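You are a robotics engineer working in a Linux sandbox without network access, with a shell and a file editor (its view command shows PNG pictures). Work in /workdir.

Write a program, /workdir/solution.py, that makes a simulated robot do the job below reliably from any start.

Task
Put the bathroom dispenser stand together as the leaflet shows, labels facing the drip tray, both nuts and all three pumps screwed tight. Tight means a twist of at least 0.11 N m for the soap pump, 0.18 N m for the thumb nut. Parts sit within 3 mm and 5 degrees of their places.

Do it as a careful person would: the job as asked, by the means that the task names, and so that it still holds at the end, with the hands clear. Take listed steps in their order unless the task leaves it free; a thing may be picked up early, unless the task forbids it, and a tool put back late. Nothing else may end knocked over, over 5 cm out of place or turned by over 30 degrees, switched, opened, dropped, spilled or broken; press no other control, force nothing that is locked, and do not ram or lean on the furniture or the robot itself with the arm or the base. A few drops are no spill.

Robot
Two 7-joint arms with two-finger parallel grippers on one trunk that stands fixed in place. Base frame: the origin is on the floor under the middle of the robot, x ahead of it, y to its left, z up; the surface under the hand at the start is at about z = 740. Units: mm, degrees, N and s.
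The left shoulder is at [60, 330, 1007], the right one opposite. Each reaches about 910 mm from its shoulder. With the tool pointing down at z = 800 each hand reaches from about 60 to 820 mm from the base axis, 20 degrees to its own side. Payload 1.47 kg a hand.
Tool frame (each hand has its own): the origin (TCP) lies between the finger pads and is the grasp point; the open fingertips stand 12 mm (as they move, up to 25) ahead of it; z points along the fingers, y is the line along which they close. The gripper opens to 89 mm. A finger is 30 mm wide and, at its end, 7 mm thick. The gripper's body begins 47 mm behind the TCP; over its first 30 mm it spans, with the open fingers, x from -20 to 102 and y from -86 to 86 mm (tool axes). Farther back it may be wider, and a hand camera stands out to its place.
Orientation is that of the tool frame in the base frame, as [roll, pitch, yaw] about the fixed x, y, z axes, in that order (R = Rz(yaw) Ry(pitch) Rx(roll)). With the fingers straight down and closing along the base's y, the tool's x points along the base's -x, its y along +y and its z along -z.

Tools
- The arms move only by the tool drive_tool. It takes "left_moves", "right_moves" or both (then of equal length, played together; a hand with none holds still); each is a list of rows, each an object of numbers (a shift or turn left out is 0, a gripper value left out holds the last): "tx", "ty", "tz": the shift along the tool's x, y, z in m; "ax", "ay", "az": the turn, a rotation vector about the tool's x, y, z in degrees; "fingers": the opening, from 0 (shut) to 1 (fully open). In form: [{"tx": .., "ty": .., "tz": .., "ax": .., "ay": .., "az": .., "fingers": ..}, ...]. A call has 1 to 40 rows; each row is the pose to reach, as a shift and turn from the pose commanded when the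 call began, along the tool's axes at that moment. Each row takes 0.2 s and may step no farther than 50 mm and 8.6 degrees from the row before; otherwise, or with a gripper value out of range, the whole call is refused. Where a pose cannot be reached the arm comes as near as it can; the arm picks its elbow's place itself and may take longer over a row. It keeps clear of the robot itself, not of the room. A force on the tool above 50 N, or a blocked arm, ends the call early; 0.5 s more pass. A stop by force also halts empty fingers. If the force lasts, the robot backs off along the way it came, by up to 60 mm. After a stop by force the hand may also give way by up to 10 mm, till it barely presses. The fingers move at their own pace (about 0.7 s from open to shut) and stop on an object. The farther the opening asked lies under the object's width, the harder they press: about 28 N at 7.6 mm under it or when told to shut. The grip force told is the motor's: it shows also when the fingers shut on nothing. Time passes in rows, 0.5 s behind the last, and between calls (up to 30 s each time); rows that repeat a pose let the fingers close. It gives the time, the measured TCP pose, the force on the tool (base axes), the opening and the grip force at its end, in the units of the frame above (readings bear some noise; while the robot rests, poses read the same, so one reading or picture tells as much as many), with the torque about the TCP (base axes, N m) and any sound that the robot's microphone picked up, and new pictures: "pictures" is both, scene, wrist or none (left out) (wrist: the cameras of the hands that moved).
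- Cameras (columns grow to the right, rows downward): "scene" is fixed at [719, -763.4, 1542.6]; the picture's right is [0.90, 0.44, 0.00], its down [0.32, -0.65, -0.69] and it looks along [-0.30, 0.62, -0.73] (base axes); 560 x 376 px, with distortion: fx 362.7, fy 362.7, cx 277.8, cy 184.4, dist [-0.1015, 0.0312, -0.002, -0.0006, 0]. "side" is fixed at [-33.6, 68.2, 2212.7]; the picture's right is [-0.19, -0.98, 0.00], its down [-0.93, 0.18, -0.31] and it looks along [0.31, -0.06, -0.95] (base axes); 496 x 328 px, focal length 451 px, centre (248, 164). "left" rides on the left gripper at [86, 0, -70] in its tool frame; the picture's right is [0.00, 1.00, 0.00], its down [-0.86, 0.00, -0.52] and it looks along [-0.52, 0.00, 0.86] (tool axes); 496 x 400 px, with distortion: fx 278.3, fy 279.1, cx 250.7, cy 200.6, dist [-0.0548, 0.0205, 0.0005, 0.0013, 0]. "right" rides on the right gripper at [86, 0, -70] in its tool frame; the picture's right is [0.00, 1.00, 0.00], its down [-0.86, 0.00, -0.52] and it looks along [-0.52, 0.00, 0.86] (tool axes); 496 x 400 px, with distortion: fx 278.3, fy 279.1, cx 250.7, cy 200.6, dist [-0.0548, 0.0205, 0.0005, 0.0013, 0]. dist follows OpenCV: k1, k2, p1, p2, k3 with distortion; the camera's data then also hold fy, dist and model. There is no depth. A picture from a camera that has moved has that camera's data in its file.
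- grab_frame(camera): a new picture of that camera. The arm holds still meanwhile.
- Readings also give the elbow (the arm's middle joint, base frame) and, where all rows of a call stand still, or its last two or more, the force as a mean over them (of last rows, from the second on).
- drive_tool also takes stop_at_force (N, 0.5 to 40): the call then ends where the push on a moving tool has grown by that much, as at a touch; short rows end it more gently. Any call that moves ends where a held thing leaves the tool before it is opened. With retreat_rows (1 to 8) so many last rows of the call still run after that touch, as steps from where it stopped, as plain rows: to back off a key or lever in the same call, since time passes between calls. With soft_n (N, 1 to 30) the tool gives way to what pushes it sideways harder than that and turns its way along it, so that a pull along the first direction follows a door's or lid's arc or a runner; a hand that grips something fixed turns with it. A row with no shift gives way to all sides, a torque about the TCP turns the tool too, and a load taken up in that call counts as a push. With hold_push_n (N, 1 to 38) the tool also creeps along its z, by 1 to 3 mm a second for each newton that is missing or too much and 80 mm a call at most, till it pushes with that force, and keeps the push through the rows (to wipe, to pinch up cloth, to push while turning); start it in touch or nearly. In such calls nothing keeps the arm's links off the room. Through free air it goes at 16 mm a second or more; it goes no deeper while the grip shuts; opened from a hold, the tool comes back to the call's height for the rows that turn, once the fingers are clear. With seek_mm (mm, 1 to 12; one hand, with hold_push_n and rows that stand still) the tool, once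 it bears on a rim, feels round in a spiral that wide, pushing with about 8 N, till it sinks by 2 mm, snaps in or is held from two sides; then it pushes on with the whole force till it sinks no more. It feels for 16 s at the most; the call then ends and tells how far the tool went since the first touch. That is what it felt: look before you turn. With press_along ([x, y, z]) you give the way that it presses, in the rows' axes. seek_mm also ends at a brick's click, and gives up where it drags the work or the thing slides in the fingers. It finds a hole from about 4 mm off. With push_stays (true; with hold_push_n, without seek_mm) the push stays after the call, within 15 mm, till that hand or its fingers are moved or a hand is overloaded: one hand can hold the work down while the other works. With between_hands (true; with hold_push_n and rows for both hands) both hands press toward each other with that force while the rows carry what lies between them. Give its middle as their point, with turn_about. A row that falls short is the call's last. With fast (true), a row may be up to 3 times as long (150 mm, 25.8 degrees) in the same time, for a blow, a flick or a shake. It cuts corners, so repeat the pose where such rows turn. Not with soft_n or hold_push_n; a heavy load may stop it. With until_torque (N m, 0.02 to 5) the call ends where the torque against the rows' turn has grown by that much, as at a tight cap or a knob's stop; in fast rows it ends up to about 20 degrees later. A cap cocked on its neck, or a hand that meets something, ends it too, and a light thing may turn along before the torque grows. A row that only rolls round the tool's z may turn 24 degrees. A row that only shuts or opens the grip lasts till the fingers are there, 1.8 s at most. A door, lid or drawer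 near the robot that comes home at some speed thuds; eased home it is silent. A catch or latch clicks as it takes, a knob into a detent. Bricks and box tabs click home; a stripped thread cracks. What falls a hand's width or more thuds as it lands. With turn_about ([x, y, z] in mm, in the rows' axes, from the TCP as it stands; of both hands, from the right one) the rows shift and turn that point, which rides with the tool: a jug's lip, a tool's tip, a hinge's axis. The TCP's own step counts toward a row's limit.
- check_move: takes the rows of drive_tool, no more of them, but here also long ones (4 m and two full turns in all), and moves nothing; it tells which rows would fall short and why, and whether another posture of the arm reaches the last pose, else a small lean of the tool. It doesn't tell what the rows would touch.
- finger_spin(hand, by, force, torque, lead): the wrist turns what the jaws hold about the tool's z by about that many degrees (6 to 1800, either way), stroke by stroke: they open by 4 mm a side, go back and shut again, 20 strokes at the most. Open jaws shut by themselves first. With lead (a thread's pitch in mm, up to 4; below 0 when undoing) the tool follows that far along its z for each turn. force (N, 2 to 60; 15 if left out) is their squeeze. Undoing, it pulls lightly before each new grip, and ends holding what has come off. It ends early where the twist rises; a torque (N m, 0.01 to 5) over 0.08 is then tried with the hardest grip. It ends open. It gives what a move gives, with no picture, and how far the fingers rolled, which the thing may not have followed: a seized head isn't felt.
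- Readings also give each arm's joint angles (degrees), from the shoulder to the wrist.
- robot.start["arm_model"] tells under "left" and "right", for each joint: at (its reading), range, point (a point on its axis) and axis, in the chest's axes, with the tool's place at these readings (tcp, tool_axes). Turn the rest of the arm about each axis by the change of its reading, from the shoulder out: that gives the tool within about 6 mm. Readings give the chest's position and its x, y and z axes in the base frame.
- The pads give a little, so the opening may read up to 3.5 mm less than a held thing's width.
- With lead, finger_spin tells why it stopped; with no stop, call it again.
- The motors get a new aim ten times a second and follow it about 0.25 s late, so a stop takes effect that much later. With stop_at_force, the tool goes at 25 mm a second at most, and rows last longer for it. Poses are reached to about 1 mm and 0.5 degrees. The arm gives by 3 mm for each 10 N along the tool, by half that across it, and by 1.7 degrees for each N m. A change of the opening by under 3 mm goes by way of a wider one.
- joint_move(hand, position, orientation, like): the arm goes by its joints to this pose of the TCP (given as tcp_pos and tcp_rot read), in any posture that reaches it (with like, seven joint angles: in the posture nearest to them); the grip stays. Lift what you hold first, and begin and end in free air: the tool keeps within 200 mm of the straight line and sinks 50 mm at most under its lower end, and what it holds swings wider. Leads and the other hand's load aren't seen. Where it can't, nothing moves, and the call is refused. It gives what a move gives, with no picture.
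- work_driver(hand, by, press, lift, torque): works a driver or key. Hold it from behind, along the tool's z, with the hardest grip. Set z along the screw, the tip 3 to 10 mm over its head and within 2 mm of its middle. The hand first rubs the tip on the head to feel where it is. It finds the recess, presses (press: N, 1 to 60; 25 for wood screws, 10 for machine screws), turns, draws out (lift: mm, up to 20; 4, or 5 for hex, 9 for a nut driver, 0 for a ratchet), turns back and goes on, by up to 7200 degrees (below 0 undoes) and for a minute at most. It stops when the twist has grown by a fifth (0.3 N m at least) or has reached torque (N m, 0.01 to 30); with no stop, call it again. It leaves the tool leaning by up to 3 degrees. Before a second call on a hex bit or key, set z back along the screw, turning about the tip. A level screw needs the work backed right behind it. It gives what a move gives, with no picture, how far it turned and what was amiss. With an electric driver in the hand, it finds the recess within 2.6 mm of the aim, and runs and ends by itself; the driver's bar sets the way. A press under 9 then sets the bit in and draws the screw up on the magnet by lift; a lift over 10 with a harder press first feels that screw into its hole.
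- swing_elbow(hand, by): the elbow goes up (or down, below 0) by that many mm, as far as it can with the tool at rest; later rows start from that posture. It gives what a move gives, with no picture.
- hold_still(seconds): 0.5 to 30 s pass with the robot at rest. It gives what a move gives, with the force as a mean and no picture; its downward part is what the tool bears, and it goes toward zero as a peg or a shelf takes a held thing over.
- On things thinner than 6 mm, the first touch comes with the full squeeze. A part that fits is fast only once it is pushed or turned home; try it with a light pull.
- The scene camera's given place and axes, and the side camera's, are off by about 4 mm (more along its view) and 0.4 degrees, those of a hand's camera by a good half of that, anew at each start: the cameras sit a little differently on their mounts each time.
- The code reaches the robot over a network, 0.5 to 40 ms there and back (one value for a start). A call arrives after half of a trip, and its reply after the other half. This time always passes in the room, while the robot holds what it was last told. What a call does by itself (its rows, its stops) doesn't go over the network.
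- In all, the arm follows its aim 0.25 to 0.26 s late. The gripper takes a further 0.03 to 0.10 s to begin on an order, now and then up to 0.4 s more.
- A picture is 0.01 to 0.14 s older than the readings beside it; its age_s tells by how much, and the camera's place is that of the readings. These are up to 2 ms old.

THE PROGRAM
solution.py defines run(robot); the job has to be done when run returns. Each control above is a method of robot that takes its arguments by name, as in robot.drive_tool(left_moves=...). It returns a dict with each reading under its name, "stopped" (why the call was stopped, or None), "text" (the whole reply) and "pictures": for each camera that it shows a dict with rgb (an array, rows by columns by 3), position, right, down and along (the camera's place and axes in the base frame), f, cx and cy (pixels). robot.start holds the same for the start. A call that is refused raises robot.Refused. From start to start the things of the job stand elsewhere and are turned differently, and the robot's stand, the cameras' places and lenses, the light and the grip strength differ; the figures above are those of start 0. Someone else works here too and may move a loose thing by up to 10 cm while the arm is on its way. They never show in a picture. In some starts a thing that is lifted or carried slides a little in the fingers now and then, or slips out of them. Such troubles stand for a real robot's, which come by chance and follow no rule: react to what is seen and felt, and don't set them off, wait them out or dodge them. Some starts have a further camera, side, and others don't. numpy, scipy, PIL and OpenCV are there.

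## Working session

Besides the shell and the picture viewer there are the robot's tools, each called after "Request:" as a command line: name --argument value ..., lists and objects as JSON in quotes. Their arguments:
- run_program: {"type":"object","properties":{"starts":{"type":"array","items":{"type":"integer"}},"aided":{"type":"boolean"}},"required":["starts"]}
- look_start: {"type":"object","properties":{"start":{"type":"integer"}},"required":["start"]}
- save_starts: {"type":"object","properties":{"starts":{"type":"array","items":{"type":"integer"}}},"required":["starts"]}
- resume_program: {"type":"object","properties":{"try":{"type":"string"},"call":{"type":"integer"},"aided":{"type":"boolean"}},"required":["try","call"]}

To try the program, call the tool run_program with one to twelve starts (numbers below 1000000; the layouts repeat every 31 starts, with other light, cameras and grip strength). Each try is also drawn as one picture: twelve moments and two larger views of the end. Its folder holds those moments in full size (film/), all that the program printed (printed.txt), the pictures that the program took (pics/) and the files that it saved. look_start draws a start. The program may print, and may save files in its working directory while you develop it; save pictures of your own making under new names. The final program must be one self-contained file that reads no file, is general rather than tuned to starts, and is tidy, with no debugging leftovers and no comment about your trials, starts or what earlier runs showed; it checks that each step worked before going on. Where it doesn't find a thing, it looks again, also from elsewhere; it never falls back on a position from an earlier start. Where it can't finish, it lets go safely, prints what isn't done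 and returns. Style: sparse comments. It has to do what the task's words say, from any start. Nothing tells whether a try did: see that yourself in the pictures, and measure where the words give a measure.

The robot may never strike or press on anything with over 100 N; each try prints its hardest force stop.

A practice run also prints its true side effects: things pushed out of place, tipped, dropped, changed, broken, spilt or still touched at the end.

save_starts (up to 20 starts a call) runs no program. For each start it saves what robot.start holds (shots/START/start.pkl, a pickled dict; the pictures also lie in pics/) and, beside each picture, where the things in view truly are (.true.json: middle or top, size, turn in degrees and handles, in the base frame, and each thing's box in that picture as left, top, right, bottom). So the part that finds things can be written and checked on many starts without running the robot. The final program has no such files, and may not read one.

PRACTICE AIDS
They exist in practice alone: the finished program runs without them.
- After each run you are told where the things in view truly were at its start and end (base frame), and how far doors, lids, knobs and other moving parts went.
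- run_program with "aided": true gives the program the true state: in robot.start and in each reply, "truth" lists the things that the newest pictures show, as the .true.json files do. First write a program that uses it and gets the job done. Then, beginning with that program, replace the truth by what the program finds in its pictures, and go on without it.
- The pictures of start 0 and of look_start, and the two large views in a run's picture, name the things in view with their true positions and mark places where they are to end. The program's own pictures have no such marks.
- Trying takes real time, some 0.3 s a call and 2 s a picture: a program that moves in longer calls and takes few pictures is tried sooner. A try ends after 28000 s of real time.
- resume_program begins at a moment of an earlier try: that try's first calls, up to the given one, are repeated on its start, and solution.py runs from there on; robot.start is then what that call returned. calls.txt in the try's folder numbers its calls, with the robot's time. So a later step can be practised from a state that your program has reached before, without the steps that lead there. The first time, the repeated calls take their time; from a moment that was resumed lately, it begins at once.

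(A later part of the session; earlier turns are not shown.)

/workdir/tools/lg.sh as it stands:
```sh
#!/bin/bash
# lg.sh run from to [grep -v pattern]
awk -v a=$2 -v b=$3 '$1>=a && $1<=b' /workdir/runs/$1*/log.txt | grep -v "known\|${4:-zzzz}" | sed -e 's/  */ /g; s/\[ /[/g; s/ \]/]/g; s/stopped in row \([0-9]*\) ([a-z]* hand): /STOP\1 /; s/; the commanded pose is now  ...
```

Request:
run_program --starts '[169,173,176,177,178,179,181,182,184,185,192]' --aided true

```text
start 169: the program ran to its end; ended at 2668 s after 916 calls; force stops 0; side effects: none; picture: runs/033_start169/film.png
truly, at the start (base frame, mm): dispenser stand middle [609.0, 32.0, 803.0], turned -96.0 degrees; shampoo bottle middle [504.0, 263.0, 798.0], turned -117.0 degrees; conditioner bottle middle [577.0, 492.0, 798.0], turned 74.0 degrees; body wash bottle middle [458.0, 82.0, 798.0], turned -149.0 degrees; lock bar middle [669.0, 351.0, 757.0], turned -100.0 degrees; drip tray middle [665.0, -410.0, 748.0], turned -35.0 degrees; soap pump middle [552.0, -211.0, 758.0], turned -40.0 degrees; soap pump middle [817.0, -112.0, 762.0], turned -152.0 degrees; soap pump middle [681.0, -405.0, 751.0], turned -20.0 degrees; thumb nut middle [784.0, 23.0, 749.0], turned 26.0 degrees; thumb nut middle [435.0, -38.0, 749.0], turned -119.0 degrees
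truly, at the end (base frame, mm): dispenser stand middle [608.0, 32.0, 803.0], turned -96.0 degrees; shampoo bottle middle [638.0, 100.0, 810.0], turned -97.0 degrees; conditioner bottle middle [630.0, 30.0, 810.0], turned -96.0 degrees; body wash bottle middle [624.0, -41.0, 810.0], turned -96.0 degrees; lock bar middle [630.0, 29.0, 851.0], turned -96.0 degrees; drip tray middle [578.0, 36.0, 760.0], turned 84.0 degrees; soap pump middle [628.0, 101.0, 845.0], turned -97.0 degrees; soap pump middle [817.0, -112.0, 762.0], turned -152.0 degrees; soap pump middle [620.0, 31.0, 845.0], turned -96.0 degrees; thumb nut middle [643.0, 155.0, 863.0], turned -31.0 degrees; thumb nut middle [617.0, -96.0, 863.0], turned -176.0 degrees
the soap pump is nowhere to be seen
the soap pump is nowhere to be seen
the soap pump is nowhere to be seen
the soap pump cannot be taken
the soap pump cannot be taken
the soap pump is nowhere to be seen
Not in place: soap pump
g0:264 i76:100 i109:64 i135:51 i155:61 i181:56 f208:293 f319:209 f407:217 f505:294 f631:129 r668:56 f677:117 r710:32 f716:139 r757:31 f763:144 r808:114 r842:160 f885:113 t2668 cpu687 mem619

start 173: the program ran to its end; ended at 2066 s after 903 calls; force stops 0; side effects: none; picture: runs/033_start173/film.png
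truly, at the start (base frame, mm): dispenser stand middle [642.0, 35.0, 803.0], turned -80.0 degrees; shampoo bottle middle [480.0, 348.0, 798.0], turned 46.0 degrees; conditioner bottle middle [580.0, 499.0, 798.0], turned 12.0 degrees; body wash bottle middle [483.0, 269.0, 798.0], turned 129.0 degrees; lock bar middle [668.0, 361.0, 757.0], turned -90.0 degrees; drip tray middle [428.0, -151.0, 748.0], turned 90.0 degrees; soap pump middle [873.0, -227.0, 763.0], turned -150.0 degrees; soap pump middle [596.0, -367.0, 758.0], turned 125.0 degrees; soap pump middle [540.0, -210.0, 752.0], turned -97.0 degrees; thumb nut middle [886.0, -248.0, 749.0], turned -99.0 degrees; thumb nut middle [499.0, -71.0, 749.0], turned -153.0 degrees
truly, at the end (base frame, mm): dispenser stand middle [605.0, 36.0, 803.0], turned -79.0 degrees; shampoo bottle middle [612.0, 109.0, 810.0], turned -79.0 degrees; conditioner bottle middle [626.0, 40.0, 810.0], turned -79.0 degrees; body wash bottle middle [640.0, -29.0, 810.0], turned -79.0 degrees; lock bar middle [626.0, 39.0, 851.0], turned -79.0 degrees; drip tray middle [575.0, 29.0, 760.0], turned 102.0 degrees; soap pump middle [602.0, 107.0, 845.0], turned -79.0 degrees; soap pump middle [630.0, -32.0, 845.0], turned -78.0 degrees; soap pump middle [616.0, 38.0, 845.0], turned -79.0 degrees; thumb nut middle [651.0, -84.0, 863.0], turned -154.0 degrees; thumb nut middle [601.0, 163.0, 863.0], turned -162.0 degrees
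the shampoo slipped out
the body wash slipped out
the lock bar slipped out
the fingers missed the thumb nut
g0:88 d35:46 i55:30 i76:17 r83:27 i101:43 i124:36 i147:25 r162:44 i186:105 i227:18 r233:40 i249:61 f270:263 f371:67 r394:34 f406:361 f566:236 f674:232 f779:257 t2066 cpu324 mem534

start 176: the program did not end by itself; ended at 395 s after 214 calls; force stops 0; side effects: none; picture: runs/033_start176/film.png
truly, at the start (base frame, mm): dispenser stand middle [616.0, 2.0, 803.0], turned -18.0 degrees; shampoo bottle middle [586.0, 232.0, 798.0], turned -172.0 degrees; conditioner bottle middle [487.0, 326.0, 798.0], turned 170.0 degrees; body wash bottle middle [559.0, 395.0, 798.0], turned 61.0 degrees; lock bar middle [753.0, 274.0, 757.0], turned -101.0 degrees; drip tray middle [512.0, -423.0, 748.0], turned 88.0 degrees; soap pump middle [641.0, -132.0, 758.0], turned 43.0 degrees; soap pump middle [870.0, -259.0, 758.0], turned -72.0 degrees; soap pump middle [546.0, -416.0, 761.0], turned 150.0 degrees; thumb nut middle [634.0, -321.0, 749.0], turned 76.0 degrees; thumb nut middle [583.0, -280.0, 749.0], turned -143.0 degrees
truly, at the end (base frame, mm): dispenser stand middle [582.0, -85.0, 803.0], turned -52.0 degrees; shampoo bottle middle [556.0, -15.0, 810.0], turned -51.0 degrees; conditioner bottle middle [599.0, -72.0, 810.0], turned -52.0 degrees; body wash bottle middle [643.0, -126.0, 810.0], turned -51.0 degrees; lock bar middle [600.0, -71.0, 851.0], turned -52.0 degrees; drip tray middle [558.0, -103.0, 760.0], turned 129.0 degrees; soap pump middle [505.0, -193.0, 758.0], turned -34.0 degrees; soap pump middle [870.0, -259.0, 758.0], turned -72.0 degrees; soap pump middle [536.0, -416.0, 760.0], turned 40.0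 degrees; thumb nut middle [634.0, -321.0, 749.0], turned 76.0 degrees; thumb nut middle [521.0, 28.0, 871.0], turned -135.0 degrees; bar rest middle [752.0, 274.0, 747.0], turned -101.0 degrees

start 177: the program ran to its end; ended at 1591 s after 686 calls; force stops 0; side effects: none; picture: runs/033_start177/film.png
truly, at the start (base frame, mm): dispenser stand middle [702.0, -175.0, 803.0], turned 4.0 degrees; shampoo bottle middle [623.0, 201.0, 798.0], turned 81.0 degrees; conditioner bottle middle [603.0, 92.0, 798.0], turned 22.0 degrees; body wash bottle middle [506.0, 46.0, 798.0], turned -45.0 degrees; lock bar middle [719.0, 192.0, 757.0], turned -95.0 degrees; drip tray middle [581.0, -468.0, 748.0], turned 154.0 degrees; soap pump middle [646.0, -369.0, 748.0], turned 122.0 degrees; soap pump middle [488.0, -352.0, 758.0], turned 92.0 degrees; soap pump middle [686.0, -572.0, 752.0], turned 98.0 degrees; thumb nut middle [857.0, -373.0, 749.0], turned -14.0 degrees; thumb nut middle [567.0, -285.0, 749.0], turned -20.0 degrees; pump holder middle [732.0, -410.0, 779.0], turned -90.0 degrees
truly, at the end (base frame, mm): dispenser stand middle [585.0, -192.0, 803.0], turned 14.0 degrees; shampoo bottle middle [512.0, -188.0, 810.0], turned 14.0 degrees; conditioner bottle middle [579.0, -171.0, 810.0], turned 14.0 degrees; body wash bottle middle [648.0, -154.0, 810.0], turned 14.0 degrees; lock bar middle [580.0, -171.0, 851.0], turned -166.0 degrees; drip tray middle [593.0, -222.0, 760.0], turned -166.0 degrees; soap pump middle [582.0, -181.0, 845.0], turned 15.0 degrees; soap pump middle [514.0, -198.0, 845.0], turned 14.0 degrees; soap pump middle [650.0, -164.0, 845.0], turned 14.0 degrees; thumb nut middle [702.0, -140.0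, 863.0], turned -93.0 degrees; thumb nut middle [457.0, -201.0, 863.0], turned -31.0 degrees
the shampoo does not sit in its place
the body wash slipped out
the thumb nut slipped out
g0:82 d30:38 i48:26 i65:32 r84:23 i97:36 i119:14 r126:51 i152:100 i197:63 f221:195 f303:22 r310:55 f329:274 f429:187 f511:183 f593:180 t1591 cpu284 mem549

start 178: the simulator could not run this start; take another

start 179: the program ran to its end; ended at 1318 s after 599 calls; force stops 0; side effects: none; picture: runs/033_start179/film.png
truly, at the start (base frame, mm): dispenser stand middle [680.0, 112.0, 803.0], turned 57.0 degrees; shampoo bottle middle [772.0, 369.0, 798.0], turned -124.0 degrees; conditioner bottle middle [465.0, 216.0, 798.0], turned 127.0 degrees; body wash bottle middle [452.0, 63.0, 798.0], turned -80.0 degrees; lock bar middle [596.0, 461.0, 757.0], turned -112.0 degrees; drip tray middle [529.0, -339.0, 748.0], turned 53.0 degrees; soap pump middle [484.0, -151.0, 758.0], turned -101.0 degrees; soap pump middle [760.0, -65.0, 752.0], turned -88.0 degrees; soap pump middle [588.0, -118.0, 758.0], turned 56.0 degrees; thumb nut middle [537.0, -78.0, 749.0], turned 159.0 degrees; thumb nut middle [440.0, -4.0, 749.0], turned -141.0 degrees; bar rest middle [596.0, 461.0, 747.0], turned -112.0 degrees
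truly, at the end (base frame, mm): dispenser stand middle [680.0, 112.0, 803.0], turned 57.0 degrees; shampoo bottle middle [624.0, 65.0, 810.0], turned 57.0 degrees; conditioner bottle middle [662.0, 125.0, 810.0], turned 57.0 degrees; body wash bottle middle [700.0, 183.0, 810.0], turned 57.0 degrees; lock bar middle [662.0, 124.0, 851.0], turned -123.0 degrees; drip tray middle [706.0, 96.0, 760.0], turned 58.0 degrees; soap pump middle [708.0, 178.0, 845.0], turned 57.0 degrees; soap pump middle [671.0, 120.0, 845.0], turned 58.0 degrees; soap pump middle [632.0, 60.0, 845.0], turned 59.0 degrees; thumb nut middle [594.0, 18.0, 863.0], turned 135.0 degrees; thumb nut middle [730.0, 230.0, 863.0], turned -76.0 degrees
g0:88 i33:39 i52:44 i79:35 i100:33 i122:34 f150:168 f239:209 f326:230 f411:205 f498:210 t1318 cpu228 mem531

start 181: the simulator could not run this start; take another

start 182: the program ran to its end; ended at 1683 s after 720 calls; force stops 0; side effects: none; picture: runs/033_start182/film.png
truly, at the start (base frame, mm): dispenser stand middle [584.0, -9.0, 803.0], turned 115.0 degrees; shampoo bottle middle [800.0, 307.0, 798.0], turned 2.0 degrees; conditioner bottle middle [565.0, 400.0, 798.0], turned 164.0 degrees; body wash bottle middle [593.0, 196.0, 798.0], turned -32.0 degrees; lock bar middle [682.0, 322.0, 757.0], turned -98.0 degrees; drip tray middle [485.0, -313.0, 748.0], turned -80.0 degrees; soap pump middle [737.0, -144.0, 758.0], turned 100.0 degrees; soap pump middle [456.0, -275.0, 754.0], turned 45.0 degrees; soap pump middle [668.0, -424.0, 752.0], turned 178.0 degrees; thumb nut middle [809.0, -214.0, 749.0], turned -79.0 degrees; thumb nut middle [502.0, -455.0, 749.0], turned 9.0 degrees
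truly, at the end (base frame, mm): dispenser stand middle [584.0, -9.0, 803.0], turned 115.0 degrees; shampoo bottle middle [594.0, -82.0, 810.0], turned 115.0 degrees; conditioner bottle middle [564.0, -18.0, 810.0], turned 115.0 degrees; body wash bottle middle [534.0, 45.0, 810.0], turned 115.0 degrees; lock bar middle [565.0, -18.0, 851.0], turned -65.0 degrees; drip tray middle [611.0, 4.0, 760.0], turned -65.0 degrees; soap pump middle [573.0, -14.0, 845.0], turned 115.0 degrees; soap pump middle [603.0, -77.0, 845.0], turned 114.0 degrees; soap pump middle [543.0, 49.0, 845.0], turned 114.0 degrees; thumb nut middle [618.0, -132.0, 863.0], turned -56.0 degrees; thumb nut middle [510.0, 96.0, 863.0], turned 102.0 degrees
the fingers did not get to the soap pump
g0:88 i34:105 i77:69 i118:32 i140:35 i162:42 f186:247 f287:280 f396:35 r409:42 f424:209 f508:257 f619:210 t1683 cpu286 mem546

start 184: the program ran to its end; ended at 1379 s after 627 calls; force stops 0; side effects: none; picture: runs/033_start184/film.png
truly, at the start (base frame, mm): dispenser stand middle [480.0, -104.0, 803.0], turned -85.0 degrees; shampoo bottle middle [395.0, 117.0, 798.0], turned -71.0 degrees; conditioner bottle middle [476.0, 238.0, 798.0], turned -136.0 degrees; body wash bottle middle [369.0, -166.0, 798.0], turned -7.0 degrees; lock bar middle [595.0, 262.0, 757.0], turned -86.0 degrees; drip tray middle [404.0, -509.0, 748.0], turned -75.0 degrees; soap pump middle [621.0, -19.0, 752.0], turned -8.0 degrees; soap pump middle [385.0, -297.0, 758.0], turned 133.0 degrees; soap pump middle [785.0, -349.0, 758.0], turned -75.0 degrees; thumb nut middle [590.0, -85.0, 749.0], turned 93.0 degrees; thumb nut middle [309.0, -340.0, 749.0], turned 140.0 degrees
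truly, at the end (base frame, mm): dispenser stand middle [479.0, -104.0, 803.0], turned -85.0 degrees; shampoo bottle middle [495.0, -33.0, 810.0], turned -85.0 degrees; conditioner bottle middle [502.0, -101.0, 810.0], turned -85.0 degrees; body wash bottle middle [508.0, -171.0, 810.0], turned -85.0 degrees; lock bar middle [501.0, -101.0, 851.0], turned -85.0 degrees; drip tray middle [449.0, -107.0, 760.0], turned -85.0 degrees; soap pump middle [485.0, -34.0, 845.0], turned -85.0 degrees; soap pump middle [492.0, -102.0, 845.0], turned -83.0 degrees; soap pump middle [498.0, -171.0, 845.0], turned -94.0 degrees; thumb nut middle [490.0, 24.0, 863.0], turned 74.0 degrees; thumb nut middle [513.0, -227.0, 863.0], turned 90.0 degrees
g0:90 i35:36 i55:31 i77:44 i100:37 i127:36 f150:149 f228:195 f308:274 f418:207 f512:257 t1379 cpu224 mem546

start 185: the program ran to its end; ended at 1418 s after 625 calls; force stops 0; side effects: none; picture: runs/033_start185/film.png
truly, at the start (base frame, mm): dispenser stand middle [774.0, 69.0, 803.0], turned -8.0 degrees; shampoo bottle middle [524.0, 164.0, 798.0], turned -168.0 degrees; conditioner bottle middle [736.0, 193.0, 798.0], turned 141.0 degrees; body wash bottle middle [504.0, 279.0, 798.0], turned 33.0 degrees; lock bar middle [685.0, 409.0, 757.0], turned -112.0 degrees; drip tray middle [527.0, 15.0, 748.0], turned -44.0 degrees; soap pump middle [531.0, -330.0, 758.0], turned -133.0 degrees; soap pump middle [658.0, -234.0, 752.0], turned -118.0 degrees; soap pump middle [487.0, -209.0, 758.0], turned -100.0 degrees; thumb nut middle [590.0, -294.0, 749.0], turned 140.0 degrees; thumb nut middle [668.0, -380.0, 749.0], turned 151.0 degrees
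truly, at the end (base frame, mm): dispenser stand middle [570.0, 70.0, 803.0], turned 3.0 degrees; shampoo bottle middle [499.0, 88.0, 810.0], turned 3.0 degrees; conditioner bottle middle [570.0, 91.0, 810.0], turned 3.0 degrees; body wash bottle middle [639.0, 96.0, 810.0], turned 3.0 degrees; lock bar middle [570.0, 91.0, 851.0], turned -177.0 degrees; drip tray middle [572.0, 40.0, 760.0], turned 3.0 degrees; soap pump middle [639.0, 86.0, 845.0], turned 2.0 degrees; soap pump middle [570.0, 81.0, 845.0], turned 2.0 degrees; soap pump middle [500.0, 78.0, 845.0], turned 3.0 degrees; thumb nut middle [444.0, 86.0, 863.0], turned 118.0 degrees; thumb nut middle [695.0, 98.0, 863.0], turned 131.0 degrees
g0:85 d30:120 i89:24 i108:29 i126:34 i149:34 i172:34 f198:185 f271:226 f364:224 f446:196 f531:199 t1418 cpu255 mem560

start 192: the program ran to its end; ended at 1433 s after 660 calls; force stops 0; side effects: none; picture: runs/033_start192/film.png
truly, at the start (base frame, mm): dispenser stand middle [556.0, -100.0, 803.0], turned 84.0 degrees; shampoo bottle middle [490.0, 403.0, 798.0], turned 69.0 degrees; conditioner bottle middle [442.0, 114.0, 798.0], turned -150.0 degrees; body wash bottle middle [604.0, 104.0, 798.0], turned 110.0 degrees; lock bar middle [623.0, 309.0, 757.0], turned -84.0 degrees; drip tray middle [431.0, -134.0, 748.0], turned -92.0 degrees; soap pump middle [667.0, -32.0, 758.0], turned 19.0 degrees; soap pump middle [794.0, -413.0, 758.0], turned 82.0 degrees; soap pump middle [500.0, -393.0, 752.0], turned 22.0 degrees; thumb nut middle [705.0, 54.0, 749.0], turned 124.0 degrees; thumb nut middle [668.0, -173.0, 749.0], turned -13.0 degrees; bar rest middle [623.0, 309.0, 747.0], turned -84.0 degrees; pump holder middle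 [720.0, -345.0, 779.0], turned -98.0 degrees
truly, at the end (base frame, mm): dispenser stand middle [556.0, -100.0, 803.0], turned 84.0 degrees; shampoo bottle middle [526.0, -168.0, 810.0], turned 84.0 degrees; conditioner bottle middle [534.0, -98.0, 810.0], turned 84.0 degrees; body wash bottle middle [541.0, -28.0, 810.0], turned 84.0 degrees; lock bar middle [535.0, -98.0, 851.0], turned -96.0 degrees; drip tray middle [586.0, -103.0, 760.0], turned -96.0 degrees; soap pump middle [536.0, -169.0, 845.0], turned 83.0 degrees; soap pump middle [551.0, -30.0, 845.0], turned 83.0 degrees; soap pump middle [544.0, -99.0, 845.0], turned 85.0 degrees; thumb nut middle [547.0, 28.0, 863.0], turned 127.0 degrees; thumb nut middle [521.0, -223.0, 863.0], turned -10.0 degrees
g0:90 i35:35 i58:40 i83:44 i113:36 i138:35 f166:175 f250:211 f340:254 f437:252 f555:228 t1433 cpu230 mem556
```

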